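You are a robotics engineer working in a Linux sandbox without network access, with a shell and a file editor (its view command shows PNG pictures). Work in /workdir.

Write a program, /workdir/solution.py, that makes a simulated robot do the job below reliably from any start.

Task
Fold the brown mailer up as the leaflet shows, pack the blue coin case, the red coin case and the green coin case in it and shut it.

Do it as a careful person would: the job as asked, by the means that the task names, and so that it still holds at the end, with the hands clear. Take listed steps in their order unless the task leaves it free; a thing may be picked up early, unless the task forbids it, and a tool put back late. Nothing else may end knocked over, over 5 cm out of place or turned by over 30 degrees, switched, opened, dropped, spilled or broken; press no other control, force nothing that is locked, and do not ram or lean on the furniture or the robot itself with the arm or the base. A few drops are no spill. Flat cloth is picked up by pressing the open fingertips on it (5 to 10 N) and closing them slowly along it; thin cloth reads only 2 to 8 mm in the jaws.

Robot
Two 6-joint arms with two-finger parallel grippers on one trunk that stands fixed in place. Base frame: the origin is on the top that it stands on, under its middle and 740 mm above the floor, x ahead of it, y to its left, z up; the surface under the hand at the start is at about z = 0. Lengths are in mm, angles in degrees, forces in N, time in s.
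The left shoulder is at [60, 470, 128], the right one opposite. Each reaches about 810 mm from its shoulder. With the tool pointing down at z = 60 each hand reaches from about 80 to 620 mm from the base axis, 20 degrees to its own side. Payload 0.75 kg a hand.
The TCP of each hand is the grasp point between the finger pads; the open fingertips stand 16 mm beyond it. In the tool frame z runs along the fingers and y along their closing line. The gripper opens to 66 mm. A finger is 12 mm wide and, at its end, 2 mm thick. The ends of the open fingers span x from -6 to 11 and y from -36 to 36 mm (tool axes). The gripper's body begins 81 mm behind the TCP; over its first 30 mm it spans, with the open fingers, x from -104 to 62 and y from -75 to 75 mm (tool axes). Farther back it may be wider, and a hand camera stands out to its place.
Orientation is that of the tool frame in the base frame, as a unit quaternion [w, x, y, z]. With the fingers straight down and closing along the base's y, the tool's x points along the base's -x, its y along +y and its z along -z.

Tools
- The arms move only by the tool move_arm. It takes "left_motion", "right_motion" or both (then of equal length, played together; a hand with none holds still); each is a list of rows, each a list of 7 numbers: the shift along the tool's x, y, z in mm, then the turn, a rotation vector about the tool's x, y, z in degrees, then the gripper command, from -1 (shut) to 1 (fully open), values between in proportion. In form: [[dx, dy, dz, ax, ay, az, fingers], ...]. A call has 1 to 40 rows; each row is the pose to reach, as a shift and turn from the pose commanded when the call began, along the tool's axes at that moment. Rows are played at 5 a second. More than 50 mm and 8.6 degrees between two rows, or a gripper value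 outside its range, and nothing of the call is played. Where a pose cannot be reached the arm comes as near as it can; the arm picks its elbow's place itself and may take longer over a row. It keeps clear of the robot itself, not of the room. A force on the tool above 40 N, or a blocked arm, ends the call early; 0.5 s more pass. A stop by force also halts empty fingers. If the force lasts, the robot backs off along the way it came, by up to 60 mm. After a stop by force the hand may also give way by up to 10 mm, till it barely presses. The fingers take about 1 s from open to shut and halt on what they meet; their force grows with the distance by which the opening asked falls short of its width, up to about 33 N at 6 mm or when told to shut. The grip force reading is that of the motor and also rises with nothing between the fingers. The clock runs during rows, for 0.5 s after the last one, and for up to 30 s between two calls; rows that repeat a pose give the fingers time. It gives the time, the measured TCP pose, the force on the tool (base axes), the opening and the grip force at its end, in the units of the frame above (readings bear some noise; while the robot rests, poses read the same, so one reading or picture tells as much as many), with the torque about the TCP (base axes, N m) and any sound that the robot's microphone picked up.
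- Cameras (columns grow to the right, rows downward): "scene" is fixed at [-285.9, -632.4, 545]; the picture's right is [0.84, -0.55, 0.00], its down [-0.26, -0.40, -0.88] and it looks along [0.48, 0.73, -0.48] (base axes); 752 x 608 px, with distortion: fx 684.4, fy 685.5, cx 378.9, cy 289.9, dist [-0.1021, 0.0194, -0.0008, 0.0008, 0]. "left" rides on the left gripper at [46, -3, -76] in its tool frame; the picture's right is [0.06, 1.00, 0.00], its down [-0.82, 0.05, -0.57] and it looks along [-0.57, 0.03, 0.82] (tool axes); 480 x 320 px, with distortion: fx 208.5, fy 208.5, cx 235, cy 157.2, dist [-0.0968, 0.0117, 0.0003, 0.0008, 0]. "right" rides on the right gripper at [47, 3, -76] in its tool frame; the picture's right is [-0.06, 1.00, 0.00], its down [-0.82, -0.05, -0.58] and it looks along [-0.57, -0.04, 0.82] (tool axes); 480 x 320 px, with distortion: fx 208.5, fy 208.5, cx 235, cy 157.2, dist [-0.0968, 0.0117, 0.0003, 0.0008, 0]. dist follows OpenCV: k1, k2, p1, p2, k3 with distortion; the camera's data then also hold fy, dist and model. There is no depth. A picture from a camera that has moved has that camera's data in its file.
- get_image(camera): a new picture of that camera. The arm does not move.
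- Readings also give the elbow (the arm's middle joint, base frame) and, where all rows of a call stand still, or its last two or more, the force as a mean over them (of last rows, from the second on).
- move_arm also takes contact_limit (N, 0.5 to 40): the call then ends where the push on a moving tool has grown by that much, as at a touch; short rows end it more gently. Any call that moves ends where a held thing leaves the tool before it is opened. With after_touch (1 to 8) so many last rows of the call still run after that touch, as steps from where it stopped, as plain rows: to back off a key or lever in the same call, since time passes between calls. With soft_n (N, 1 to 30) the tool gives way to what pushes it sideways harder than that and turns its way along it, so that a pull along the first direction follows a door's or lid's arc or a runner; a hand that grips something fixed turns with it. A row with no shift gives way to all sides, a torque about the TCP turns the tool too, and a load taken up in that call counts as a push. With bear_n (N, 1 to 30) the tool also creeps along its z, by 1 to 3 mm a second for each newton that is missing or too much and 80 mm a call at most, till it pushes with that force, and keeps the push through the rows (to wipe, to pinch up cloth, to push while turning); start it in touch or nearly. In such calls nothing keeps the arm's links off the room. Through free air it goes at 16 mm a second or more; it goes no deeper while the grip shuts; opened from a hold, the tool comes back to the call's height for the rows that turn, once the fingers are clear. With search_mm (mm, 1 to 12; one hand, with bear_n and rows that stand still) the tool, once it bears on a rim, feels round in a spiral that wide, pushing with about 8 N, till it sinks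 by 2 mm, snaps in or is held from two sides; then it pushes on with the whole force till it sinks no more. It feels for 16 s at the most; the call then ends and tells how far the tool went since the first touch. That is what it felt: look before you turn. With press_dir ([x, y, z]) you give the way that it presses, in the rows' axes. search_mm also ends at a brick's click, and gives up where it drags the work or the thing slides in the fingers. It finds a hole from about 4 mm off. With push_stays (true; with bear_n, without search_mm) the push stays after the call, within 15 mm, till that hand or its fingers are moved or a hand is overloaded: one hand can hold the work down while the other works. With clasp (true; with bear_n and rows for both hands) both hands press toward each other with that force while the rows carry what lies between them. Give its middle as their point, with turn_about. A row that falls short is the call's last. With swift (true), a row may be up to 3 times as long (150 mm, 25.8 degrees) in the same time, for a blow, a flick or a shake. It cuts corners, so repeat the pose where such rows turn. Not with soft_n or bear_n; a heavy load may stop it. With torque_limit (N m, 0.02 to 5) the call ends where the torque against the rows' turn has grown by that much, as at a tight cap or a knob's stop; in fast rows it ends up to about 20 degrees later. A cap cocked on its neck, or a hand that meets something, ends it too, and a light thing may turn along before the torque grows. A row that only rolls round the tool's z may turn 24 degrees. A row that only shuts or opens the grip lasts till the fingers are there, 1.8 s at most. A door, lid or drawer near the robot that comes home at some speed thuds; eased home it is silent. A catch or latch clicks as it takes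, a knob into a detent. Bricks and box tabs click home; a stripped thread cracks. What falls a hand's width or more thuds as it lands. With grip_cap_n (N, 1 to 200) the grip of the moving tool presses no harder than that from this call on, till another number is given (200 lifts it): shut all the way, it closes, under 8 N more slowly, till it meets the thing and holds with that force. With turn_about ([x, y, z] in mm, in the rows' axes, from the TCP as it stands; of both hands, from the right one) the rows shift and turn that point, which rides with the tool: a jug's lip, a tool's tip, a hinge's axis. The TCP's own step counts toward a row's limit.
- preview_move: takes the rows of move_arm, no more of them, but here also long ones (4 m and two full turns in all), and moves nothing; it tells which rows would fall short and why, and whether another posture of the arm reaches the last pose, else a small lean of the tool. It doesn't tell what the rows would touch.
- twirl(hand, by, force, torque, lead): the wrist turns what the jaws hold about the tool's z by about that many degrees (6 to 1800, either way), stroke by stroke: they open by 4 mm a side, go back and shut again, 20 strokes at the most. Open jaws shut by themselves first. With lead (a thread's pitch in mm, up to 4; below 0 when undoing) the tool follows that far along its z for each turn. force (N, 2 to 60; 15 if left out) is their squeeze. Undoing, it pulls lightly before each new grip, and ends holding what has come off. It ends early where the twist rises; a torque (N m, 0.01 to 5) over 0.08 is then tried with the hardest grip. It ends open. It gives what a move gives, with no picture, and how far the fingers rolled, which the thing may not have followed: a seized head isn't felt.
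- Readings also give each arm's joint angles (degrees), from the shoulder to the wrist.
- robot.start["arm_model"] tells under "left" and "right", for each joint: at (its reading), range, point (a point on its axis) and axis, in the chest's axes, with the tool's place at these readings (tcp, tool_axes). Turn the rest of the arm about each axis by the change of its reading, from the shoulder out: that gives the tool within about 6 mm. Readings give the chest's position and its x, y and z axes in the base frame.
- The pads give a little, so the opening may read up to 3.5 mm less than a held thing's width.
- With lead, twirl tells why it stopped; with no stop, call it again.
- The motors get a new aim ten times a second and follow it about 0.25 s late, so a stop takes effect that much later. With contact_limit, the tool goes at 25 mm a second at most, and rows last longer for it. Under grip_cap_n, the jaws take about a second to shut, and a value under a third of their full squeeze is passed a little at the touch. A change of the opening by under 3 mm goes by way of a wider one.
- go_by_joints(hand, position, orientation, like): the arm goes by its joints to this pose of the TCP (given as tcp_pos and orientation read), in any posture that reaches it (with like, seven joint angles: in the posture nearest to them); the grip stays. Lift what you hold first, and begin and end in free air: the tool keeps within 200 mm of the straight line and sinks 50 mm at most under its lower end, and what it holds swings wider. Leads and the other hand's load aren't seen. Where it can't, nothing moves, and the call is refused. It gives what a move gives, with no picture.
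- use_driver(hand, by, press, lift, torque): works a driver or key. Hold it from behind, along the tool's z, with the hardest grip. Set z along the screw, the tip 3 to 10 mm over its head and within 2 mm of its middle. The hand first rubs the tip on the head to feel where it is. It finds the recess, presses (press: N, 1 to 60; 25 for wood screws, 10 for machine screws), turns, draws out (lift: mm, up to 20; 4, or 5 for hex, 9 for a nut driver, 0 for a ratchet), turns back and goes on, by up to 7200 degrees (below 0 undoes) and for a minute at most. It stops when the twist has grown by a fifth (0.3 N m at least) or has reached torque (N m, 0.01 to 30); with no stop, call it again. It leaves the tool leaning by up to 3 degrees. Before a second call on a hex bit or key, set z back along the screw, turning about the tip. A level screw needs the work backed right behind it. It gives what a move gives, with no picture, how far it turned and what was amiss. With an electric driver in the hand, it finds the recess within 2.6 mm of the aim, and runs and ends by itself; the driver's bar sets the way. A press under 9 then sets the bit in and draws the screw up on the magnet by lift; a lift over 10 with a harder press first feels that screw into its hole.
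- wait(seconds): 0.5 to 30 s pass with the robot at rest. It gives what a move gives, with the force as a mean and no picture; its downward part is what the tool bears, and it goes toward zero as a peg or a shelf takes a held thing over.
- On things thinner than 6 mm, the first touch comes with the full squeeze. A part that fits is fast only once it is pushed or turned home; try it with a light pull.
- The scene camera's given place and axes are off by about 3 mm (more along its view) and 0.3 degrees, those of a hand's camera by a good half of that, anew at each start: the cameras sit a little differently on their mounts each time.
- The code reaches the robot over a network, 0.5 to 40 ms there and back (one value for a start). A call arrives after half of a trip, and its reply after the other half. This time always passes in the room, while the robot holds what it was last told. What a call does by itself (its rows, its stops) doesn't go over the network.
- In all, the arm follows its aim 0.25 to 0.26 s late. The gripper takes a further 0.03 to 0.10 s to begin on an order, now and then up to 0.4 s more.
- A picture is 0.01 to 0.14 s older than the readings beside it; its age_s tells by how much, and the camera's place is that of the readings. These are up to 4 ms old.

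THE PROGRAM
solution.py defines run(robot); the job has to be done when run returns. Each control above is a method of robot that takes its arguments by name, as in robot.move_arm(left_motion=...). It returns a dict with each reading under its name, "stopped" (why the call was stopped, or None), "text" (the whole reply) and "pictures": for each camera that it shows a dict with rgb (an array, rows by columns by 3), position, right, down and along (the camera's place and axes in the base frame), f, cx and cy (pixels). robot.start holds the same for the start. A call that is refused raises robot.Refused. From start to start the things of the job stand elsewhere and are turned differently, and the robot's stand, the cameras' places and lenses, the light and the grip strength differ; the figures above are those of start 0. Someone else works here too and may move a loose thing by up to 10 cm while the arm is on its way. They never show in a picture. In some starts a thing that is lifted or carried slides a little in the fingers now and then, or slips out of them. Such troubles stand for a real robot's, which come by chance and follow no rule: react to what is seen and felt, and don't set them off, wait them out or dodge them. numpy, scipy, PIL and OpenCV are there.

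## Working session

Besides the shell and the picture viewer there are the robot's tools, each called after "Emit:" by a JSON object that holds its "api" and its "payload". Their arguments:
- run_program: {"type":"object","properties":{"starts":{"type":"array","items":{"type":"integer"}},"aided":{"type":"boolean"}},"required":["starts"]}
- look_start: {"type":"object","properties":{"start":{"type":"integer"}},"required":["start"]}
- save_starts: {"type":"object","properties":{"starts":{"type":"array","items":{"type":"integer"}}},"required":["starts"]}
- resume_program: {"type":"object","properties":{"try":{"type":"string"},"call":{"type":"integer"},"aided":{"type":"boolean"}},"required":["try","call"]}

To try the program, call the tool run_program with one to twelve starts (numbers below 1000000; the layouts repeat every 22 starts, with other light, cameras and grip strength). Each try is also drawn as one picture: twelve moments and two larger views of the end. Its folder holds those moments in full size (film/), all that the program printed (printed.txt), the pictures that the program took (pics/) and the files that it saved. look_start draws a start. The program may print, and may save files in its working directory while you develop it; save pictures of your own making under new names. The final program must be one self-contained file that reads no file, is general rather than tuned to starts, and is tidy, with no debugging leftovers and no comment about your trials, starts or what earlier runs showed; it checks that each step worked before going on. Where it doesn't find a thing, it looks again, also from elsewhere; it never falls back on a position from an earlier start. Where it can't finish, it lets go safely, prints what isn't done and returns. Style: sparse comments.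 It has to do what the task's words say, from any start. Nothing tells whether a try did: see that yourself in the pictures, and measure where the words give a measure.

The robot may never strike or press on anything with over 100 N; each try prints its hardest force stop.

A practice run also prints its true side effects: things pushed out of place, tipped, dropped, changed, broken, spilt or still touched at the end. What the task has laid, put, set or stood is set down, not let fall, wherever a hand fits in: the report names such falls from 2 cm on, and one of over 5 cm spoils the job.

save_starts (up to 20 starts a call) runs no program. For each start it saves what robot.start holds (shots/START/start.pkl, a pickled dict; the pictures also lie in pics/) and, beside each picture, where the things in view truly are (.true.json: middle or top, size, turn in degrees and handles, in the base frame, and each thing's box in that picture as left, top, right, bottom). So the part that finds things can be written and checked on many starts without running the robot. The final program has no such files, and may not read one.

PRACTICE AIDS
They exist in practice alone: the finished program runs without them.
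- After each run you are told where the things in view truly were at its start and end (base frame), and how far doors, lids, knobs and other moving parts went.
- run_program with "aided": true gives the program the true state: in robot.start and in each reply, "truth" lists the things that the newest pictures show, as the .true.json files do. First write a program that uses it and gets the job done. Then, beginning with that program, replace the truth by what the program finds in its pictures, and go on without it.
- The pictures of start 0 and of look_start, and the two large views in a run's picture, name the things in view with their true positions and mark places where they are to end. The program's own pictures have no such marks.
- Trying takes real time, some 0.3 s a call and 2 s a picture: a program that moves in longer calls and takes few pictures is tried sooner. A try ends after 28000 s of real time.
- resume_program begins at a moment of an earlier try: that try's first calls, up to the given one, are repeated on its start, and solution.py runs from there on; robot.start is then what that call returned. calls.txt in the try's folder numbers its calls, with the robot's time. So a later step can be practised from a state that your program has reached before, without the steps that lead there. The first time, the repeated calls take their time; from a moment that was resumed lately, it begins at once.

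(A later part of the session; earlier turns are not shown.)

```bash
cd /workdir; cat src/job.py
```

```text
def knots(x, table):
    table = np.array(table, float)
    return [np.interp(x, table[:, 0], column) for column in table[:, 1:].T]

def span(a, b, step): return np.linspace(a, b, int(np.ceil(abs(b - a) / step)) + 1)

def spot(x, y, z, cam, lu, lv, gap=66): return np.array([x, y, z, cam, lu, lv, gap, 0, 0, 0], float)

def leaning(x, y, z, cam, gap=66): return spot(x, y, z, cam, *(-15 * cs(cam)), gap)

def raised(x, by): return np.r_[x[:2], x[2] + by, x[3:]]

def backed(x, by): return np.r_[x[:3] - held(*x[3:6])[:, 2] * by, x[3:]]

def opened(x, gap): return np.r_[x[:6], gap, x[7:]]

def loaded(x, force): return np.r_[x[:7], force]

def reaching(arm, x, slack=22):
    """Leans a pose toward the arm's shoulder as far as its reach requires."""
    x, home = x.copy(), SHOULDER[arm.hand]
    way = unit((home - x[:3])[:2])
    while np.linalg.norm(backed(x, HAND + 16)[:3] - home) > UPPER + FORE - slack and np.hypot(*x[4:6]) < 53:
        x[4:6] += way
    return x

def by_finger(x, way):
    """Moves a pose so that the inner edge of the finger that lies toward this way comes to its point."""
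    y = held(*x[3:6])[:, 1]
    return np.r_[x[:3] - y * np.sign(y @ way) * x[6] / 2, x[3:]]

def squared(x, way):
    """Rolls a pose until its closing line lies square to this way."""
    R = held(*x[3:6])
    return x + np.eye(len(x))[3] * np.degrees(np.arctan(-(R[:, 1] @ way) / (R[:, 0] @ way)))

PARK = {'left': spot(40, 265, 250, 60, -5, -5), 'right': spot(240, -110, 150, -60, 0, -15)}
# Where the box stands for each stage: x, y and its bearing.
STATIONS = {'back wall': (57, 197, 21), 'right back ear': (152, 193, 39), 'right wall': (146, 171, 49), 'left wall': (116, 157, 64),
            'packing': (148, 128, 61), 'wings': (226, 150, 3), 'lid': (202, 127, -20)}

class Job:
    def __init__(self, robot):
        self.robot, self.rig, self.tracker = robot, Rig(robot), Tracker()
        self.left, self.right = self.rig.left, self.rig.right
        self.tracker.x[PLACE] = 90, 200, 0
        self.table_edge, self.tray_home, self.again = None, None, 0
        self.creases, self.least, self.before, self.bent = {}, 0, {}, False
        self.inside, self.carried, self.case_route, self.clicks_due = {}, set(), [], 0

    @property
    def place(self): return self.tracker.x[PLACE]

    @property
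    def angles(self): return self.tracker.angles(self.tracker.x)

    def at(self, u, v, z, cam, lu=0, lv=0, gap=0, side=1, place=None):
        """A pose given in the box's frame; on side -1 it is mirrored to the box's right."""
        x, y, yaw = self.place if place is None else place
        B = rz(yaw)
        return np.r_[B @ [u, side * v, z] + [x, y, 0], side * cam + yaw, B[:2, :2] @ [lu, side * lv], gap, 0, 0, 0]

    def way(self, u, v, z=0): return rz(self.place[2]) @ [u, v, z]

    def placed(self, points): return points @ rz(self.place[2]).T + [*self.place[:2], 0]

    def on(self, name, point, angles):
        """Where a point of a panel, given on the flat blank, is at these angles."""
        R, t = fold({**self.angles, **angles})[name]
        return R @ point + t

    # Looking

    def shoot(self, name): return Shot(name, self.robot.get_image(camera=name)['pictures'][name], self.rig.last)

    def view(self, name):
        for hand in HANDS: self.tracker.expect(PLAY[hand], 0, PLAY_SPREAD)
        shot = self.shoot(name)
        return shot, self.tracker.placed(shot)

    def expect(self, spread, angles):
        for name, value in angles.items(): self.tracker.expect(ANGLE[name], value, spread)

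    def loosen(self, moved):
        T = self.tracker
        T.doubt(PLACE, [moved, moved, moved / 2])
        T.expect(LEVEL, 0, [.7, .5, .5])
        for index in ANGLE.values(): T.doubt(index, .3 if abs(T.x[index]) < 3 else 1.2)
        for hand in HANDS: T.expect(PLAY[hand], 0, PLAY_SPREAD)

    def look(self, *arms, moved=1.5, guesses=([],)):
        """Updates the box's state from these hands' cameras, and from all cameras where they do not show it."""
        T, before = self.tracker, self.place
        self.loosen(moved)
        shots = [self.shoot(arm.hand) for arm in arms]
        wider = [[*guess, (PLACE, before, [7, 7, 3.5])] for guess in (*guesses, *self.guesses())]
        found = T.accept(T.best(shots, guesses)) or T.accept(T.best(shots, wider), 70)
        if not found:
            self.robot.say('      weak', T.quality)  # dev
            shots += [self.shoot(name) for name in (*HANDS, 'scene') if all(shot.name != name for shot in shots)]
            found = any(T.accept(T.best([shot], guesses)) for shot in shots[len(arms):]) or T.locate(shots, 110, 30, guesses)
        for arm in self.left, self.right: arm.calibrate(T.x[ZERO[arm.hand]])
        self.log(found)  # dev
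        if not found: raise Stuck('the mailer is out of sight')
        if np.hypot(*(self.place - before)[:2]) > 15 + 4 * moved: raise Stuck('the mailer has shifted')
        return shots[0]

    def find_box(self):
        L, T = self.left, self.tracker
        x, y, yaw = self.place
        for dx, dy, *rest in (0, 40, 250, 90, 0, -20), (40, 20, 260, 30, -18, 0), (60, -100, 260, 90, 0, -5):
            L.travel(reaching(L, spot(x + dx, min(y + dy, 260), *rest)))
            self.loosen(0)
            for name in 'front', 'back', 'lid', 'tuck': T.doubt(ANGLE[name], 4 * (self.angles['back'] > 30))
            T.x[PLACE] = *L.aim[:2] - [0, 40], yaw
            shot = self.shoot('left')
            if T.locate([shot], 130, 60, self.guesses()):
                self.log(True)  # dev
                return shot
        T.x[PLACE] = x, y, yaw
        raise Stuck('the mailer was not found')

    def begin(self, least, creases):
        """Notes the angles at which these creases should come to rest. Tells whether the first is still short of the least."""
        if creases != self.creases: self.before, self.bent = self.angles, False
        self.least, self.creases = least, creases
        return self.angles[next(iter(creases))] < least

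    def guesses(self):
        """The creases in hand may be as they were before, halfway, or, once they have been bent, folded."""
        def guess(share, spread):
            return [(ANGLE[name], np.interp(share ** (3 if name[0] == 'inner' else 1), [0, 1], [self.before[name], angle]), spread)
                    for name, angle in self.creases.items()]
        return [guess(1, 6)] * self.bent + [guess(0, 6), guess(.5, 16)] if self.creases else [[]]

    def dwell(self, seconds):
        """Keeps a crease bent, so that it sets."""
        self.bent = True
        self.rig.read(self.robot.wait(seconds=seconds))

    def check(self, *arms, moved=1.5):
        self.bent = True
        self.look(*arms, moved=moved, guesses=self.guesses())
        if self.begin(self.least, self.creases): raise Stuck('the crease is not folded far enough')

    # Holding and moving the box

    def hold(self, arm, pose, *via, force=20.):
        arm.travel(*via, raised(pose, 5))
        arm.press(pose[2], force)

    def let_go(self, arm):
        if arm.bearing: arm.follow([arm.unload()], step=6)

    def pinch(self, arm, pose, least, most):
        arm.follow([opened(pose, 0)] * 2)
        if not least < arm.gap < most: raise Stuck(f'the {arm.hand} hand did not get hold')

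    def astray(self, name, by=30):
        off = STATIONS[name] - self.place
        return np.hypot(*off[:2]) + 2 * abs(off[2]) > by

    def carry(self, arm, name, force=10, bow=0):
        """Carries the box that this hand has pinched to a station, and holds it down there."""
        start, goal, hand = self.place, STATIONS[name], arm.aim.copy()
        def carried(t):
            place = start + (goal - start) * t + [0, bow * np.sin(np.pi * t), 0]
            B = rz(place[2] - start[2])[:2, :2]
            return spot(*place[:2] + B @ (hand[:2] - start[:2]), hand[2] + 2, hand[3] + place[2] - start[2], *B @ hand[4:6], 0)
        if self.astray(name, 15):
            arm.follow([carried(t) for t in np.linspace(0, 1, 9)], step=10, turn=4)
            self.tracker.x[PLACE] = goal
            self.tracker.doubt(PLACE, [2.5, 2.5, 1])
        arm.follow([loaded(np.r_[arm.aim[:2], hand[2], arm.aim[3:]], [0, 0, -force])])

    def take_side(self, arm, *via):
        """Pinches the finished side wall on this hand's side and holds the box down by it."""
        if arm.bearing: return
        u, lean, z = (-8, -36, 37) if arm is self.left else (-13, -21, 28)
        def pose(): return self.at(u, 89.9, z, 0, lean, 0, 36, SIDE[arm.hand])
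        arm.travel(*via, backed(pose(), 52))
        self.look(arm)
        arm.follow([pose()], step=14)
        self.pinch(arm, arm.aim, 5, 13)
        arm.follow([loaded(np.r_[arm.aim[:2], arm.pose[2], arm.aim[3:]], [0, 0, -10])])
        self.look(arm, moved=2)

    def let_wall_go(self, arm):
        if not arm.bearing: return
        arm.follow([loaded(arm.aim, [0, 0, 0]), loaded(opened(arm.aim, 34), [0, 0, 0])])
        arm.travel(backed(arm.aim, 55))

    # The flat blank

    def survey(self):
        """Finds the blank and the table's edge; the views of the blank also calibrate the arms."""
        L, R = self.left, self.right
        L.swing(spot(90, 240, 250, 90, 0, -20))
        R.swing(PARK['right'])
        shots = [self.find_box()]
        L.travel(spot(130, 200, 200, 10, -18, 5))
        shots.append(self.look(L, moved=.5))
        L.travel(spot(230, 330, 260, 60, 0, 0))
        R.travel(spot(230, -60, 200, 10, -10, -15), spot(200, 110, 170, 10, -12, -28))
        shots.append(self.look(R, moved=.5))
        R.travel(spot(220, 60, 190, -60, 0, -20), spot(170, 110, 170, -160, 20, -25))
        self.look(R, moved=.5)
        R.travel(spot(240, -30, 160, -110, 5, -20))
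        self.table_edge = table_edge(self.tracker, shots)
        self.robot.say('      edge', self.table_edge, self.tracker.x[ZERO['left']], self.tracker.x[ZERO['right']])  # dev

    def seek_tray(self):
        for y in -70, -200, 20:
            self.right.travel(spot(290, y, 160, 10, 5, 0))
            view = self.view('right')
            place = find_tray(*view)
            self.log_tray(place)  # dev
            if place is not None: return place, bare_spot(*view, place)
        return None, None

    def slide_tray(self, goal, seen=None):
        R = self.right
        for _ in range(4):
            place, bare = seen or self.seek_tray()
            if place is None: raise Stuck('the tray was not found')
            move, seen = goal - place[:2], None
            if np.hypot(*move) < 12: return
            press = leaning(*bare, TRAY, 0, 0)
            self.hold(R, press, raised(press, 45), force=10)
            R.drag(move * .92)
            self.note('tray dragged')  # dev
            self.let_go(R)
            R.travel(R.moved(dz=50))
        raise Stuck('the tray did not slide')

    def make_room(self):
        """Slides the cases' tray aside where it reaches into the room that the folding needs."""
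        place, bare = self.seek_tray()
        excess = 0 if place is None else tray_corners(place)[:, 1].max() + 35
        if excess > 22:
            if self.tray_home is None: self.tray_home = place
            self.slide_tray(place[:2] - [0, excess], (place, bare))
        self.right.travel(spot(240, -110, 150, -150, 5, -25))

    def put_tray_back(self):
        """Pushes the shut mailer off the place where the tray stood, and slides the tray there."""
        R = self.right
        if self.tray_home is None: return
        corners = self.placed(np.array([[u, -94, 0] for u in (-57, 57)]))
        short = (tray_corners(self.tray_home)[:, 1].max() + 12 - corners[:, 1].min()) / cs(self.place[2])[0]
        def push(v, z): return self.at(0, v, z, -90, 0, -25, 60)
        self.left.travel(self.left.moved(dz=30), PARK['left'])
        R.travel(R.moved(dz=70), push(-135, 130))
        if short > 0:
            R.travel(push(-120, 28))
            R.follow([push(short - 91, 28)], step=10)
            self.tracker.x[:2] += self.way(0, short)[:2]
            R.travel(push(-115, 35), push(-135, 130))
            self.check(R, moved=5)
        self.slide_tray(self.tray_home[:2])

    def cloth_at_tuck(self, shot):
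        """The points on the tuck and just around it where the cloth lies, in the box's frame, the farthest in first."""
        cam, plan = self.tracker.placed(shot), plane(np.arange(225, 281, 2.), np.arange(-84, 85, 2.), CARD)
        red = plan[sample(cam, coloured(cam.rgb, 'red'), self.placed(plan)) > .5][:, :2]
        depth = np.array([cv2.pointPolygonTest(np.float32(PANELS['tuck'][3]), tuple(point), True) for point in red])
        return red[np.argsort(-depth)][:np.sum(depth > -7)]

    def view_cloth(self):
        self.left.travel(spot(290, 200, 205, 180, 5, 0))
        return self.view('left')

    def free_of_cloth(self):
        L, R = self.left, self.right
        L.travel(spot(self.place[0] + 35, 200, 220, 165, 12, 0))
        covered = self.cloth_at_tuck(self.look(L))
        if len(covered) > 3:
            self.draw_blank_out(covered)
            self.unhook_cloth()
            self.let_go(R)
            R.travel(backed(R.aim, 50), spot(240, -110, 150, -150, 5, -25))
        self.push_cloth_back()

    def draw_blank_out(self, covered):
        """Holds the cloth down and draws the blank out from under it."""
        L, R = self.left, self.right
        v = min(np.clip(covered[:, 1].mean(), -45, 45), max(-75, 240 - self.at(286, 0, 0, 0)[1]))
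        cloth = self.at(286, v, 3, 180, -3, 0, 66)
        grip = reaching(R, spot(self.place[0] + 85, min(self.place[1] - 15, 210), CARD, -95, -8, -15, 0))
        self.hold(L, cloth, raised(cloth, 130), raised(cloth, 35), force=8)
        self.hold(R, grip, backed(grip, 110) - [40, 90, *[0] * 8], backed(grip, 60), force=23)
        start, move = R.pose[:2], np.array([self.table_edge + 80 - self.place[0], np.clip(195 - self.place[1], 0, 25)])
        for _ in range(3):
            rest = start + move - R.pose[:2]
            if rest[0] > -8: break
            R.follow([reaching(R, np.r_[R.moved(*rest)[:4], 5, R.aim[5:]])], step=19)
        R.follow([np.r_[R.pose[:2], R.aim[2:]]])
        self.tracker.x[:2] += .7 * (R.pose[:2] - start)
        L.follow([L.moved(dx=45)], step=12)
        self.let_go(L)
        L.travel(L.moved(dz=90))

    def unhook_cloth(self):
        """Where the cloth still clings to the tuck, pinches it up and pulls it off, straight away from the hand on the blank."""
        L, R = self.left, self.right
        for _ in range(4):
            shot, _ = self.view_cloth()
            found = self.tracker.locate([shot], 48, 15, [[]])
            self.log(found)  # dev
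            if not found: raise Stuck('the blank is out of sight')
            clinging = self.cloth_at_tuck(shot)
            self.robot.say('      clinging', len(clinging), clinging[:3].tolist())  # dev
            if len(clinging) < 4: return
            fold = self.at(288, np.median(clinging[:5, 1]), 3, 180, -3, 0, 44)
            way = unit(fold[:2] - R.pose[:2])
< truncated lines 317-711 >
            R.travel(view)
            place = find_case([CaseView(*self.view(name)) for name in ('right', 'scene')], colour, TRAY)
            self.log_case(colour, place)  # dev
            if place is not None: return place
        raise Stuck(f'the {colour} coin case was not found')

    @staticmethod
    def case_grips(colour, place):
        """The grips across a case, first the one that best keeps clear of the pole at the origin and of the arm's own shoulder."""
        x, y, yaw = place
        home = SHOULDER['right'][:2]
        azimuth = np.degrees(np.arctan2(y - home[1], x - home[0]))
        def room(pose):
            body = np.array([[a, b, c] for a, c in ((62, -90), (-110, -108), (-110, -160), (0, -96)) for b in np.linspace(-62, 62, 5)])
            at = (body @ held(*pose[3:6]).T + pose[:3])[:, :2]
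            return min(np.hypot(*at.T).min() - 23, np.hypot(*(at - home).T).min() - 125, 45)
        options = []
        for turn in range(0, 360, 90 if CASES[colour][0] == CASES[colour][1] else 180):
            along = (yaw + turn - azimuth) % 360 - 360
            cam = azimuth + np.clip(along, -345, -15)
            pose = leaning(x, y, TRAY + 3, cam)
            options.append((room(pose) - abs(cam - 60) / 30 - 2 * abs(cam - azimuth - along), pose))
        return [pose for _, pose in sorted(options, key=lambda option: -option[0])]

    def straddle(self, colour, place):
        """Lowers the open fingers on either side of a case, looking on the way. Gives the case's place."""
        R, width = self.right, CASES[colour][1]
        for reach, lower in (30, 28), (4, 0):
            view = CaseView(*self.view('right'))
            edges, tint, place = view.fit(colour, TRAY, place[:2], place[2:], reach)
            self.log_case(colour, place, edges, tint)  # dev
            grip = min(self.case_grips(colour, place), key=lambda pose: abs(pose[3] - R.aim[3]))
            if edges < .55 or tint < -.05 or abs(grip[3] - R.aim[3]) > 40: raise Stuck(f'the {colour} coin case is not where it was')
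            if lower: left, right = np.clip(view.room(colour, grip) / 2, 2, 8)
            self.robot.say('      room', left, right)  # dev
            grip = opened(np.r_[grip[:2] + cs(grip[3] + 90) * (left - right) / 2, grip[2:]], width + left + right)
            R.follow([raised(grip, 28), raised(grip, lower)], step=14 if lower else 7)
        return place

    def pick(self, colour):
        """Takes hold of a coin case. Gives the way from there to the side of the box."""
        R, width = self.right, CASES[colour][1]
        def rolled(start, end, z, gap): return [leaning(225, -110, z, cam, gap) for cam in span(*np.clip([start, end], -275, 45), 25)]
        place = self.seek_case(colour)
        grip = self.case_grips(colour, place)[0]
        R.travel(*rolled(R.aim[3], grip[3], 100, 66), raised(grip, 70))
        place = self.straddle(colour, place)
        skew = (R.aim[3] - place[2] + 45) % 90 - 45
        if abs(skew) > 5:
            # The wrist cannot roll as far as the case is turned, so it first turns the case where it lies.
            turned = leaning(*R.aim[:3], R.aim[3] + 1.5 * skew, width + 12)
            self.pinch(R, R.aim, width - 5, width + 9)
            R.follow([opened(turned, 0), turned, turned, raised(turned, 28), raised(opened(turned, 66), 70)], turn=4)
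            self.straddle(colour, place + [0, 0, 1.5 * skew])
        self.pinch(R, R.aim, width - 5, width + 3)
        return [R.aim, R.moved(dz=33), *rolled(R.aim[3], 35, 40, 0), self.at(-35, -150, 45, -15, -15, 4), self.at(-20, -130, 76, -10, -15, 3)]

    def pack(self, colour, v):
        R, self.creases = self.right, {}
        self.to_packing()
        if self.inside is None: self.look_inside(colour)
        if colour in self.inside: return
        covered = sum((np.abs(points - [0, v]) < np.array(CASES[colour]) / 2 - 4).all(1).sum() for points in self.inside.values())
        floor = CARD + CASE_HEIGHT * (covered > 30)
        self.case_route = self.pick(colour) + [self.at(0, v, 76, 0, -15, 0)]
        self.inside, self.carried = None, self.carried | {colour}
        R.follow(self.case_route[1:], step=25, turn=8)
        self.note('over box')  # dev
        if R.gap < 35: raise Stuck(f'the {colour} coin case has slipped out')
        tip = R.pose
        edges, _, place = CaseView(*self.view('right')).fit(colour, tip[2] - 3, tip[:2], [self.place[2]], 20)
        slid = (place - tip[:3])[:2] @ self.way(1, 0)[:2] * (edges > .6)
        self.robot.say('      slid', round(slid, 1), round(edges, 2), R.gap)  # dev
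        down = self.at(2 - np.clip(slid, -12, 20), v, floor + 3, 0, -15, 0)
        R.follow([np.r_[down[:2], R.aim[2:]], raised(down, 5)], step=14)
        R.follow([down], step=3)
        R.follow([R.moved(gap=54)] * 2)
        self.look_inside(colour)
        if colour not in self.inside: raise Stuck(f'the {colour} coin case is not in the box')

    # The lid

    def start_wing(self, arm):
        """Bends a wing in a pinch, which keeps the lid upright: leaning, it would catch the wing on the side wall."""
        side = SIDE[arm.hand]
        def pose(angle, gap):
            lid = np.interp(angle - start, [0, 15], [self.angles['lid'], 1])
            return self.at(*self.on(('wing', 1), [113.4 + 68, 82 + 30, 1.5], {('wing', 1): angle, 'lid': lid}), 90 + angle, *30 * cs(90 + angle), gap, side)
        start = self.angles['wing', side]
        arm.travel(backed(pose(start, 40), 60))
        self.look(arm)
        arm.follow([pose(start, 40)], step=12)
        self.pinch(arm, arm.aim, .7, 5)
        arm.follow([pose(a, 0) for a in span(start, 90, 10)], turn=6)
        self.note('wing pinched', arm)  # dev
        self.dwell(1)
        arm.follow([pose(a, 0) for a in span(90, 55, 10)] + [pose(55, 40)] * 2, turn=6)
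        arm.travel(backed(arm.aim, 60))
        self.expect(6, {('wing', side): 48})

    def wing(self, arm):
        side = SIDE[arm.hand]
        def pose(angle, r=31, off=None):
            lid, away, gap, lu, lv = knots(angle, [(0, 2, 5, 0, 15, 58), (45, 8, 4, 30, 8, 62), (90, 5, 1, 60, 0, 65), (125, 0, 0, 42, 0, 66), (160, 0, 0, 16, 0, 67), (168, 0, 0, 10, 0, 67)])
            tip = self.on(('wing', 1), [113.4 + 54, 82 + r, -(off or away)], {('wing', 1): angle, 'lid': self.angles['lid'] + lid})
            return by_finger(self.at(*tip, 90, lu, lv, gap, side), self.way(-1, 0))
        if self.angles['wing', side] < 35: self.start_wing(arm)
        arm.travel(backed(pose(20, 70, 16), 30), pose(20, 70, 16))
        self.look(arm)
        arm.follow([pose(20, off=16)] + [pose(a) for a in span(20, 90, 10)], step=10)
        self.note('wing 90', arm)  # dev
        if np.linalg.norm(arm.miss) > 8: raise Stuck('the wing is caught')
        arm.follow([pose(a) for a in span(90, 168, 10)], step=8)
        self.dwell(4)
        arm.follow([pose(a) for a in span(168, 105, 5)] + [backed(pose(105), 16)], step=4)
        arm.travel(backed(arm.aim, 60), self.at(-20, 105, 175, 142, -8, 10, 66, side))
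        self.expect(3, {'lid': 7})
        self.check(arm, moved=4)

    def left_wing(self):
        self.begin(80, {('wing', 1): 96})
        self.take_side(self.right)
        self.carry(self.right, 'wings')
        self.left.travel(self.at(-20, 140, 240, 75, 10, 5), self.at(60, 165, 215, 90, 5, 25))
        self.wing(self.left)

    def hold_left_wall(self):
        self.take_side(self.left, self.at(-20, 160, 150, 60, 0, 25, 36), self.at(-45, 110, 100, 10, -25, 0, 36))

    def right_wing(self):
        L, R = self.left, self.right
        self.begin(80, {('wing', -1): 96})
        self.hold_left_wall()
        self.let_wall_go(R)
        if self.astray('wings'): self.carry(L, 'wings')
        R.travel(self.at(-20, 170, 120, 45, -5, 30, 0, -1), self.at(50, 180, 170, 90, 5, 35, 40, -1))
        self.wing(R)

    def back_the_box(self):
        """Sets the right hand behind the back wall, so that the box cannot slide or tip while the lid is worked."""
        L, R = self.left, self.right
        if R.aim[2] < 60: return
        R.travel(self.at(70, 200, 130, 130, 25, 40, 50, -1))
        if self.astray('lid'):
            self.hold_left_wall()
            self.carry(L, 'lid')
        R.travel(reaching(R, self.at(130, -110, 90, -180, 45, -20, 50), 6))
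        self.look(R)
        stop = self.at(*self.on('back', [55.5 + 36, -14, -8], {}), -186, 47, -14, 50)
        R.follow([squared(reaching(R, stop + np.r_[self.way(off, 0, off / 3), np.zeros(7)], 6), self.way(1, 0)) for off in (25, 0)], step=12)
        if L.bearing:
            self.let_wall_go(L)
            L.travel(self.at(-70, 110, 170, 30, -25, 0, 40))

    def tuck(self):
        L = self.left
        if not self.begin(35, {'tuck': 54}): return
        self.back_the_box()
        def pose(angle, gap, r=20):
            lid = np.interp(angle, [50, 100], [self.angles['lid'], 3])
            tip = self.on('tuck', [221.1 + r, 0, 1.5], {'tuck': angle, 'lid': lid})
            return self.at(*tip, 90, 90 - self.angles['back'] - lid - angle, 4, gap)
        start = max(0, self.angles['tuck'] - 5)
        L.travel(self.at(-30, 40, 260, 90, -10, 4, 40), pose(start, 40, 75))
        self.look(L)
        L.follow([pose(start, 40)], step=12)
        self.pinch(L, L.aim, .7, 5)
        L.follow([pose(a, 0) for a in span(start, 100, 10)], turn=6)
        self.dwell(2)
        self.note('tuck held', L)  # dev
        L.follow([pose(a, 0) for a in span(100, 60, 10)], turn=6)
        L.follow([pose(60, 40), pose(60, 40), pose(60, 40, 80)], step=14)
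        self.check(L)

    def lower_lid(self):
        """Draws the lid down with one fingertip on the tuck, which it bends in behind the front wall, and the other over the lid."""
        L, R = self.left, self.right
        def pose(k, off=1):
            back, lid, tuck, give, lean = knots(k, [(0, now['back'], 0, now['tuck'] + 2, 0, 25), (1, 88, 25, 86, 5, 10), (2, 88, 46, 98, 8, 4), (3, 88, 57, 104, 9, 8),
                                                    (4, 88, 59, 120, 9, 8), (5, 88, 72, 117, 9, -5), (6, 88, 80, 102, 3, -14)])
            tip = self.on('tuck', [221.1 + 26, 0, -off], {'tuck': tuck, 'lid': max(lid, now['lid']), 'back': back}) + [give, 0, 0]
            return by_finger(self.at(*tip, 90, min(lean, 35 - now['lid'] * .7), 4, 66), self.way(-1, 0))
        now = self.angles
        L.travel(self.at(-30, 0, 250, 90, -10, 4, 66), pose(0, 25))
        self.look(L, R)
        now = self.angles
        L.follow([pose(k) for k in span(0, 3, .2)], step=7, turn=4)
        self.note('k3', L)  # dev
        L.follow([pose(k) for k in span(3, 4, .2)], step=5, turn=4)  # dev
        self.note('k4', L)  # dev
        L.follow([pose(k) for k in span(4, 4.5, .2)], step=5, turn=4)  # dev
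        self.note('k4.5', L)  # dev
        L.follow([pose(k) for k in span(4.5, 5, .2)], step=5, turn=4)
        self.note('entered', L)  # dev
        if L.miss[2] > 7: raise Stuck('the tuck has met the front wall')
        L.follow([pose(k) for k in span(5, 6, .2)], step=7, turn=4)
        self.note('lowered', L)  # dev
        if L.miss[2] > 9: raise Stuck('the lid does not go down')

    def shut_lid(self):
        L, R = self.left, self.right
        def pose(total, lean, force):
            tip = self.on('lid', [113.4 + 51, 0, 0], {'back': 88, 'lid': total - 88})
            return loaded(by_finger(self.at(*tip, 90, lean, 4, 66), self.way(1, 0)), [0, 0, -force])
        unshut = self.begin(85, {'lid': 92, 'tuck': 90})
        self.back_the_box()
        if unshut:
            self.lower_lid()
            L.follow([pose(168, -8, 3), pose(174, -1, 5), pose(180, 4, 8)], step=4, turn=3)
            self.note('pressed', L)  # dev
            self.dwell(6)
            L.follow([raised(L.unload(), 10)], step=4)
        L.travel(self.at(-40, 0, 145, 90, -12, 4, 66))
        R.travel(backed(R.aim, 50))
        self.dwell(5)
        self.expect(3, {'back': 88, ('wing', 1): 95, ('wing', -1): 95})
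        self.check(L, R)

    # Trouble

    def put_case_back(self):
        R, route = self.right, self.case_route
        if R.aim[6] or R.gap < 35 or not route: return
        nearest = np.argmin([np.linalg.norm((x - R.aim)[:4]) for x in route])
        R.follow([np.r_[R.aim[:2], route[nearest][2], R.aim[3:]], *route[nearest::-1]], step=14)

    def back_off(self, arm):
        eased = spot(*arm.pose, min(max(arm.aim[6], arm.gap + 20), 66))
        arm.follow([eased] * 3)
        arm.follow([reaching(arm, backed(eased, 60))])

    def park(self, arm):
        park = PARK[arm.hand]
        if arm is self.left: arm.travel(reaching(arm, np.r_[arm.aim[:2], park[2], arm.aim[3], park[4:]]))
        else: arm.travel(np.r_[park[:3], np.clip(arm.aim[3], -270, 35), park[4:]])

    def withdraw(self):
        """Lets go of all that is held and takes both hands clear."""
        L, R = self.left, self.right
        for move in (self.put_case_back, lambda: self.back_off(R), lambda: self.back_off(L), lambda: self.park(R), lambda: R.swing(PARK['right']),
                     lambda: self.park(L), lambda: L.swing(PARK['left'])):
            try:
                move()
            except (Stuck, self.robot.Refused) as trouble:
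                print(f'While withdrawing, {trouble}.')
        self.case_route = []

    def attempt(self, step, tries=4):
        for self.again in range(tries):
            try:
                if self.again and self.table_edge is not None:
                    self.find_box()
                    self.left.travel(PARK['left'])
                step()
                return True
            except (Stuck, self.robot.Refused) as trouble:
                print(f'Letting go: {trouble}.')
                self.trouble(trouble)  # dev
                self.withdraw()
        return False

    def steps(self):
        return {'finding the mailer': self.survey, 'making room': self.make_room, 'freeing it of the cloth': self.free_of_cloth,
                'front wall': self.front_wall, 'back wall': self.press_back,
                'right back ear': self.right_back_ear, 'upright back wall': self.straighten_back, 'right front ear': self.right_front_ear, 'right wall': self.right_wall,
                'left back ear': self.left_back_ear, 'left front ear': self.left_front_ear, 'left wall': self.left_wall,
                'blue coin case': lambda: self.pack('blue', 27), 'red coin case': lambda: self.pack('red', -27), 'green coin case': lambda: self.pack('green', 0),
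                'left wing': self.left_wing, 'right wing': self.right_wing, 'tuck': self.tuck, 'shutting the lid': self.shut_lid,
                'putting the tray back': self.put_tray_back}

def run(robot):
    job = Job(robot)
    steps = job.steps()
    for name in list(steps):
        if not job.attempt(steps[name]):
            print('Not done:', ', '.join(steps))
            return
        del steps[name]
    print('The mailer is folded, packed and shut.')
```

```bash
cd /workdir; sed -n 315,712p src/job.py
```

```text
            fold = self.at(288, np.median(clinging[:5, 1]), 3, 180, -3, 0, 44)
            way = unit(fold[:2] - R.pose[:2])
            R.bear(R.pose[2], 30)
            self.hold(L, fold, raised(fold, 60), force=8)
            L.play([L.moved(gap=gap) for gap in span(44, 1, 6)] + [L.moved(gap=1)] * 2)  # Shut hard, the fingers snag it.
            self.note('pinched', L)  # dev
            L.follow([L.unload(3), loaded(np.r_[L.aim[:2] + 40 * way, 8, L.aim[3:]], [*12 * way, 0])], step=8)
            self.note('pulled', L)  # dev
            L.follow([loaded(np.r_[L.pose[:2], L.aim[2:]], [0, 0, 0])] + [loaded(np.r_[L.pose[:2], L.aim[2:6], 50, 0, 0, 0], [0, 0, 0])] * 2)
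            L.travel(L.moved(dz=70))
        raise Stuck('the cloth clings to the blank')

    def push_cloth_back(self):
        """Pushes back any part of the cloth that reaches into the room that the folding needs."""
        L, limit = self.left, 355
        grid = plane(np.arange(250, limit + 12, 3.), np.arange(20, 380, 3.), 3)
        for _ in range(5):
            _, cam = self.view_cloth()
            red = grid[cv2.erode(np.uint8(sample(cam, coloured(cam.rgb, 'red'), grid) > .5), np.ones((5, 5))) > 0]
            self.robot.say(f'[{self.robot.n}]   cloth', len(red), red[np.argmin(red[:, 0])] if len(red) else '')  # dev
            if not len(red) or red[:, 0].min() > limit: return
            nearest = red[np.argmin(red[:, 0])]
            x, y, _ = red[np.linalg.norm(red - nearest, axis=1) < 22].mean(0)
            press = reaching(L, spot(x, y, 2, 90, -3, -10, 0))
            self.hold(L, press, raised(press, 50), force=8)
            L.follow([reaching(L, L.moved(dx=limit + 42 - x))], step=12)
            self.let_go(L)
            L.travel(L.moved(dz=60))

    def lay_out(self):
        """Slides the blank till its front wall juts over the table's edge. Gives where along it a finger can get under."""
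        L = self.left
        def hook(): return 27 * np.sign(self.place[2] - 8)
        def off(): return np.array([self.table_edge - 26 - self.at(-112, hook(), 0, 0)[0], 205 + max(self.place[2], 0) - self.place[1]])
        def press(z, gap): return self.at(20, np.clip(225 - self.place[1], -45, 10), z, 0, -8, 8, gap)
        L.travel(self.at(130, 0, 150, 70, -15, 0, 66), press(110, 66))
        self.look(L, moved=6)
        if (np.abs(off()) < [6, 10]).all(): return hook()
        self.hold(L, press(CARD, 0), force=10)
        for _ in range(6):
            move, start = off(), L.pose[:2]
            if (np.abs(move) < [5, 10]).all():
                self.let_go(L)
                return hook()
            L.drag(move)
            self.tracker.x[:2] += L.pose[:2] - start
            self.look(L, moved=3 + .08 * np.linalg.norm(move))
        raise Stuck('the blank did not slide to the edge of the table')

    # Front and back wall

    @staticmethod
    def edge_poses(pose):
        """pose makes a hand's pose from the way out of a crease, the height, the outward lean and the opening.
        Gives the way out, and the pose that puts the outer finger's tip at a distance and angle from the crease."""
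        out = pose(201, 0, 0, 0)[:3] - pose(200, 0, 0, 0)[:3]
        def arc(r, angle, lean, gap):
            c, s = cs(angle)
            return by_finger(pose(r * c + 1.2 * s, 1.5 + r * s - 1.2 * c, lean, gap), out)
        return out, arc

    def front_wall(self):
        L, R = self.left, self.right
        if not self.begin(65, {'front': 83}): return
        hook, start = self.lay_out(), max(16, self.angles['front'] - 10)
        def pose(a, z, lean, gap): return self.at(-55.5 - a, hook, z, 90, -lean, 0, gap)
        out, arc = self.edge_poses(pose)
        def below(inward): return by_finger(pose(56.5 - inward, -14, 50, 50), out)
        def behind(angle): return arc(43.5, angle, *knots(angle, [(16, 42, 50), (30, 36, 50), (70, 30, 34), (90, 30, 26)]))
        flat = self.angles['front'] < 20
        L.travel(*[] if flat else [L.moved(dz=70)], self.at(-40, -10, 60 if flat else 90, 45, -20, 0, 50), raised(below(-16), 45) if flat else backed(behind(start), 50))
        base = self.at(22, -32, CARD, -170 - self.place[2], *(rz(-self.place[2])[:2, :2] @ [25, -33]))
        self.hold(R, base, backed(base, 150), backed(base, 45))
        self.look(R, L, moved=3)
        if flat: L.follow([below(-16), below(12), arc(43.5, 0, 50, 50), behind(start)], step=9)
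        self.note('begun', L)  # dev
        L.follow([behind(a) for a in span(start, 148, 6)], step=7)
        self.dwell(6)
        self.note('front held', L)  # dev
        L.follow([behind(a) for a in span(148, 81, 8)], step=10)
        L.travel(self.at(-70, -10, 85, 90, -15, 0, 34))
        self.expect(3, {('front ear', 1): -3, ('front ear', -1): -3})
        self.check(L, R)
        self.let_go(R)
        R.travel(backed(R.aim, 50), spot(215, 20, 90, -150, 10, -32, 0))

    def to_back_station(self):
        L, front = self.left, self.angles['front']
        def grip(): return self.at(self.on('front', [-84, 0, 1.5], {})[0] + 2, 45, 30, 90, 0, 0, 34)
        L.travel(raised(grip(), 42))
        self.look(L)
        L.follow([grip()], step=14)
        self.pinch(L, L.aim, .7, 5)
        self.expect(2, {'front': 89})
        self.carry(L, 'back wall', 0, 22)
        self.look(L)
        self.expect(3, {'front': front})

    def crease_back(self):
        """Rocks the base up about the back crease, which leaves the lid standing off the table."""
        L, R = self.left, self.right
        hold = (-160, 8, -41)
        self.hold(R, self.at(84, -58, CARD, *hold), self.at(90, -95, 45, *hold))
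        hand, crease = L.aim.copy(), self.at(55.5, 0, 0, 0)[:3]
        def tilted(a): return np.r_[crease + rot(self.way(0, 1), a) @ (hand[:3] - crease), hand[3], hand[4:6] + self.way(.6 * a, 0)[:2], hand[6:]]
        L.follow([tilted(a) for a in span(0, 30, 4)], step=12)
        self.note('top', R)  # dev
        L.follow([tilted(a) for a in span(30, 8, 4)], step=14)
        self.let_go(R)
        R.travel(self.at(40, -165, 60, *hold))
        L.follow([tilted(a) for a in span(8, 0, 4)], step=14)
        self.expect(3, {'back': 7})

    def let_front_go(self):
        L = self.left
        L.follow([opened(L.aim, 25)])
        L.travel(raised(L.aim, 55))

    def hold_flap(self):
        """Holds the blank down by its right flap, which springs up from the table."""
        R, hold = self.right, (-180, 8, -36)
        if R.bearing: return
        pose = self.at(-5, -150, CARD, *hold)
        R.travel(self.at(10, -160, 55, *hold), raised(pose, 22))
        R.follow([pose], step=6)
        R.bear(CARD, 20)

    def back_wall(self):
        L, R = self.left, self.right
        if not self.begin(60, {'back': 80}): return
        self.to_back_station()
        if self.angles['back'] < 12: self.crease_back()
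        self.let_front_go()
        def pose(a, z, lean, gap): return self.at(55.5 + a, np.interp(a, [-150, 100], [0, -35]), z, 90, lean, np.interp(a, [-100, 200], [18, -6]), gap)
        _, arc = self.edge_poses(pose)
        def behind(a, r=None):
            reach, lean, gap = knots(a, [(30, 200, 38, 50), (70, 200, 30, 34), (90, 200, 25, 26), (150, 203, -10, 26)])
            return arc(r or reach, a, lean, gap)
        def rise(): return self.angles['back'] + .7 * self.angles['lid']
        up = max(0, rise() - 12)
        L.travel(*[self.at(0, 20, 250, 90, 0, 0, 30)] * bool(up), self.at(110, 20, 135 + 2.5 * up, 90, 0, 0, 30), arc(230, 20 + up, 25, 50))
        self.hold_flap()
        self.look(L, R, moved=3)
        if rise() < 4: raise Stuck('the lid did not rise off the table')
        L.follow([behind(12 + up, 230), behind(4 + up, 228), behind(4 + up, 203), behind(12 + up)], step=9)
        self.note('under', L)  # dev
        L.follow([behind(a) for a in span(12 + up, 45 + up, 5)], step=14)
        self.note('lid rising', L)  # dev
        L.follow([behind(a) for a in span(45 + up, 153, 5)], step=18)
        self.dwell(6)
        L.follow([behind(a) for a in span(153, 82, 5)], step=25)
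        L.travel(L.moved(dz=40))
        self.expect(3, {'lid': 9, 'tuck': 1.5, ('back ear', 1): -2, ('back ear', -1): -2})
        self.check(L, R)

    def press_back(self):
        """Overbends the back crease from behind the lid, so that the wall stands upright."""
        L, R = self.left, self.right
        self.back_wall()
        self.begin(79, {'back': 87})
        if self.astray('back wall') and not R.bearing:
            self.to_back_station()
            self.let_front_go()
            L.travel(self.at(-30, 20, 250, 90, 0, 0, 0))
        self.hold_flap()
        def behind(angle, off=1, force=0.):
            c, s = cs(angle)
            x = self.at(*self.on('lid', [145, -15, -off], {'back': angle}), 90, max(136 - angle, -8), 0, 0)
            return loaded(x, force * self.way(-s, 0, c))
        L.travel(self.at(130, -15, 235, 90, 25, 0, 0), behind(self.angles['back'], 45))
        self.look(L, R)
        now = self.angles['back']
        L.follow([behind(now)] + [behind(a, force=2.5) for a in span(now + 10, 153, 6)], step=12)
        self.dwell(6)
        self.note('back held', R)  # dev
        L.follow([behind(a) for a in span(153, 80, 6)], step=14)
        L.travel(behind(80, 45), self.at(130, -15, 235, 90, 25, 0, 0))
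        self.expect(3, {'front': 80, ('back ear', 1): -10, ('back ear', -1): -10})
        self.check(L, R)
        self.let_go(R)
        R.travel(self.at(10, -190, 60, -180, 8, -36), self.at(10, -190, 100, -180, 8, -36), spot(280, -20, 110, -150, 10, -32, 0))
        L.travel(self.at(100, 30, 250, 90, 10, 0, 34))

    # Ears and side walls

    def hold_front(self):
        L, R = self.left, self.right
        if L.bearing: return
        R.swing(self.at(60, 230, 110, 60, -5, 48, 0, -1, place=STATIONS['right back ear']))
        L.travel(self.at(-10, 50, 250, 90, 0, 0, 34), self.at(-70, 60, 170, 90, -10, 10, 34))
        L.swing(self.at(-62, 60, 130, -90, -6, 25, 50))
        self.look(L, moved=3)
        def pose(u): return self.at(u, 54, 30, -90, -1.5, 29, 50)
        L.travel(raised(pose(-62.5), 50))
        L.follow([pose(-62.5)], step=14)
        self.pinch(L, pose(-56.5), .7, 5)
        self.expect(2, {'front': 87})

    def hold_for_right_side(self):
        L, R = self.left, self.right
        if L.bearing and not self.astray('right wall', 20): return
        self.hold_front()
        R.travel(self.at(0, 175, 80, 40, -15, 35, 30, -1, place=STATIONS['right back ear']))
        self.carry(L, 'right wall')
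        self.look(R)

    def hold_for_left_side(self):
        L, R = self.left, self.right
        if R.bearing: return
        self.let_wall_go(L)
        L.travel(self.at(-40, 130, 110, -45, -15, 30, 34), self.at(-10, 190, 100, 0, -10, 35, 0))
        self.take_side(R)
        self.carry(R, 'left wall')

    def ear(self, arm, name, side, cams):
        back = name == 'back ear'
        leans = np.c_[(0, 90, 162), cams, [(-8, 53), (-25, 35), (-36, 9)] if back else [(-9, 38), (-16, 37), (6, 31)]]
        def pose(angle, r=38, off=5):
            tip = self.on((name, 1), [78 if back else -84, 89.8 + r, -off], {(name, 1): angle})
            return self.at(*tip, *knots(angle, leans), 0, side)
        start = min(self.angles[name, side], -8)
        arm.travel(*[] if back else [self.at(-20, 165, 85, .7 * cams[0], -15, 30, 0, side)], pose(start, 85, 13))
        self.look(arm)
        arm.follow([pose(start, 38, 13)] + [pose(a) for a in span(start + 8, 162, 10)], step=11)
        self.dwell(3)
        self.note(name + ' held', arm)  # dev
        if back and side < 0: self.expect(7, {'back': self.angles['back'] - 10})
        arm.follow([pose(a) for a in span(162, 75, 10)], step=12)
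        arm.travel(pose(60, 85), *[] if back else [self.at(-10, 200, 75, .8 * cams[0], -4, 45, 60, side)])
        self.check(arm)

    def right_back_ear(self):
        if not self.begin(65, {('back ear', -1): 88}): return
        self.hold_front()
        self.carry(self.left, 'right back ear')
        self.ear(self.right, 'back ear', -1, (60, 28, 2))

    def straighten_back(self):
        """Folding the first ear leans the back wall out; this stands it up again by that ear."""
        R = self.right
        self.begin(79, {'back': 84})
        self.hold_for_right_side()
        def pose(angle, gap):
            return self.at(*self.on(('back ear', 1), [55.5 + 26, 89.8 + 33, 1.5], {'back': angle, ('back ear', 1): 88}), 0, 17 - .55 * angle, 3, gap, -1)
        now = max(self.angles['back'], 65)
        if now > 85: return
        R.travel(reaching(R, backed(pose(now, 36), 45)))
        R.follow([pose(now, 36)], step=12)
        self.pinch(R, R.aim, .7, 5)
        R.follow([loaded(pose(a, 0), [0, 0, -4]) for a in span(now, 91, 4)], step=5, turn=4)
        self.note('ear down', R)  # dev
        R.follow([pose(89, 30), pose(89, 30)])
        R.travel(backed(R.aim, 55))
        self.check(R)

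    def right_front_ear(self):
        if not self.begin(65, {('front ear', -1): 88}): return
        self.hold_for_right_side()
        self.ear(self.right, 'front ear', -1, (55, 65, 75))

    def left_back_ear(self):
        if not self.begin(65, {('back ear', 1): 88}): return
        self.hold_for_left_side()
        self.left.travel(self.at(40, 205, 80, 4, -8, 48, 0))
        self.ear(self.left, 'back ear', 1, (4, 4, 5))

    def left_front_ear(self):
        if not self.begin(65, {('front ear', 1): 88}): return
        self.hold_for_left_side()
        self.ear(self.left, 'front ear', 1, (5, 0, -5))

    def roll_wall(self, arm, holder, u, lean, skew):
        """Raises a side flap and rolls it over the ears."""
        side = SIDE[arm.hand]
        outer, top, inner = ((name, side) for name in ('outer', 'top', 'inner'))
        now = [self.angles[name] for name in (outer, top, inner)]
        flat, begun = sum(now) < 25, min(sum(now), 145)
        stages = [(0, 0, 0, 0) if flat else (begun, *now), *[(90, 90, 0, 0)] * int(begun < 80), (160, 90, 55, 15), (200, 90, 80, 30), (270, 90, 90, 90)]
        def pose(turn, lv, gap, finger=1, r=38, force=0., off=0):
            angles = dict(zip([('outer', 1), ('top', 1), ('inner', 1)], knots(turn, stages)))
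            cam, lu = np.interp(turn, [0, 90], [skew, .4 * skew]), np.interp(turn, [0, 90, 168, 200, 260], [-4, lean, lean - 8, lean - 8, lean])
            x = self.at(*self.on(('inner', 1), [u, 158.2 + r, -off], angles), cam * (lv > 0), lu, lv, gap, side)
            c, s = cs(turn)
            return loaded(by_finger(x, finger * self.way(0, side)), force * self.way(0, -side * s * (finger > 0), c))
        def behind(turn, **where):
            lv, gap, force = knots(turn, [(4, 45, 60, 0), (45, 36, 50, 1), (90, 30, 30, 1.5), (110, 30, 30, 2.5), (168, 32, 28, 3)])
            return pose(turn, lv, gap, force=force, **where)
        def astride(turn):
            v = (pose(turn, 0, 0)[:3] - self.at(0, 0, 0, 0)[:3]) @ self.way(0, side)
            return pose(turn, 0, np.interp(turn, [187, 215, 245], [114, 102, 97]) - v, -1, force=3)
        def raise_flap():
            arm.travel(raised(pose(0, 45, 60, r=70), 45))
            self.look(arm)
            down, pivot, roll = holder.aim.copy(), self.at(0, -93, 0, 0, side=side)[:3], 5.5 * side
            holder.follow([spot(*pivot + rot(self.way(1, 0), roll) @ (down[:3] - pivot) + [0, 0, 3], down[3], *down[4:6] + self.way(0, -roll)[:2], 0)], step=10, turn=2)
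            arm.follow([raised(pose(0, 45, 60, r=70), 8)], step=12)
            arm.follow([raised(pose(0, 45, 60), 8)], step=10)
            holder.follow([down], step=10, turn=2)
            self.expect(3, {outer: 7, top: 4, inner: 3})
            self.look(arm, moved=2)
            arm.follow([behind(t) for t in span(6, 90, 6)], step=12)
            self.expect(3, {outer: 83, top: 7, inner: 6})
            self.look(arm, holder, guesses=([], [(ANGLE[outer], 5, 6)]))
            if self.angles[outer] < 60: raise Stuck('the flap did not come up')
            self.note('flap up')  # dev
        if now[1] + now[2] > 30:
            # A flap that has sprung back half rolled is pushed by the inner finger, while the outer one backs the wall.
            arm.travel(raised(pose(begun, 30, 52, -1, off=25), 50))
            arm.follow([pose(begun, 30, 52, -1, off=25)] + [pose(t, 30, 52, -1, 34, 2) for t in span(begun, 195, 10)], step=8)
            self.note('rolled', arm)  # dev
            arm.follow([astride(215), astride(225)], step=7, turn=4)
        else:
            if flat:
                raise_flap()
            else:
                arm.travel(behind(begun, r=95, off=10))
                arm.follow([behind(begun, off=10)])
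            arm.follow([behind(t) for t in span(90 if flat else begun, 168, 10)], step=8)
            self.note('rolled', arm)  # dev
            arm.follow([pose(168, 28, 0, force=3), pose(168, 0, 0, force=3), astride(170), astride(170)], step=8)
            self.note('astride', arm)  # dev
            arm.follow([astride(t) for t in span(170, 225, 8)], step=7)
        self.note('half down', arm)  # dev
        if np.linalg.norm(arm.miss) > 14: raise Stuck('the inner wall does not go down')

    def side_wall(self, arm, holder, u, lean, skew):
        """Rolls a side wall, then squeezes it and rocks the hand, which lifts the tabs over the floor and sinks them in their slots."""
        side = SIDE[arm.hand]
        def pose(v, z, lv, gap, down=0):
            return loaded(by_finger(self.at(u, v, z, 0, lean, lv, gap, side), self.way(0, -side)), [0, 0, -down])
        def shut(lv, down): return opened(pose(84.9, 24, lv, 10 + .6 * max(-lv, 0), down), 0)
        above, astride = self.at(u - 12, 89.9, 80, 0, lean, 0, 34, side), self.at(u, 89.9, 26, 0, lean, 0, 34, side)
        if self.begin(80, {('outer', side): 90, ('top', side): 80, ('inner', side): 100}):
            self.clicks_due = self.rig.clicks + 2
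            self.roll_wall(arm, holder, u, lean, skew)
            arm.follow([pose(66, 28, -6, 38), pose(75, 24.5, -9, 29), pose(84.9, 24, -9, 15.5, 3)], step=5)
        else:
            arm.travel(above)
            arm.follow([pose(84.9, 32, 0, 20)])
            self.pinch(arm, pose(84.9, 32, 0, 10), 5, 13)
        self.bent = True
        arm.follow([shut(-9, 6)] * 3)
        self.note('squeezed', arm)  # dev
        for more in 2, 4, 6, 8:
            if self.rig.clicks >= self.clicks_due: break
            arm.follow([shut(3, 4)], turn=3)
            arm.follow([shut(-12 - min(more, 6 - 2 * side), 8 + more)], turn=3)
        self.note('rocked', arm)  # dev
        if self.rig.clicks < self.clicks_due: raise Stuck('the tabs did not click in')
        arm.follow([loaded(opened(arm.aim, 24), [0, 0, 0])] * 2)
        arm.follow([astride])
        arm.travel(above)
        self.expect(2, {('back ear', side): 90, ('front ear', side): 90})
        self.check(arm)

    def right_wall(self):
        self.hold_for_right_side()
        self.side_wall(self.right, self.left, -10, -12, 44)

    def left_wall(self):
        self.hold_for_left_side()
        self.side_wall(self.left, self.right, -12, -10, 0)
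        self.left.travel(self.at(-10, 130, 130, 0, -8, 0, 34), PARK['left'])

    # Packing

    def to_packing(self):
        L, R = self.left, self.right
        if R.bearing or self.astray('packing'):
            self.take_side(R)
            self.carry(R, 'packing')
            self.let_wall_go(R)
            self.look(R, L)
            R.travel(spot(235, -40, 110, 20, -14, -5))

    def look_inside(self, sought):
        """Notes for each coin case in the box the points of the floor plan that it covers."""
        R, inside = self.right, {}
        plan = plane(np.arange(-46, 47, 2.), np.arange(-78, 79, 2.), CARD + CASE_HEIGHT)
        beside = self.at(-15, -110, 100, -12, -15, 0, 66)
        via = [beside if R.aim[2] > 60 else np.r_[R.aim[:2], 80, R.aim[3:]]]
        for v in 5, -30:
            R.travel(*via, self.at(0, v, 84, 0, -15, 0, 66))
            cam, via = self.tracker.placed(self.look(R)), []
            grid, glare = self.placed(plan), cam.rgb.min(2) > 190
            card = np.median(sample(cam, cam.rgb, grid)[np.abs(plan[..., 1]) > 62], 0)
            for colour in self.carried:
                points = plan[sample(cam, coloured(cam.rgb / card * card[0] * CARD_TINT[colour], colour) & ~glare, grid) > .5][:, :2]
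                if len(points) > 50: inside[colour] = points
            self.robot.say('      inside', {c: len(p) for c, p in inside.items()})  # dev
            if sought in inside: break
        self.inside = inside
        R.travel(beside)

    def seek_case(self, colour):
        R = self.right
        for view in spot(290, -130, 130, 10, 5, 0), spot(290, -260, 130, -10, 5, 0), spot(200, -200, 200, 0, -5, -5), spot(300, 0, 150, 0, 0, -15):
            R.travel(view)
```

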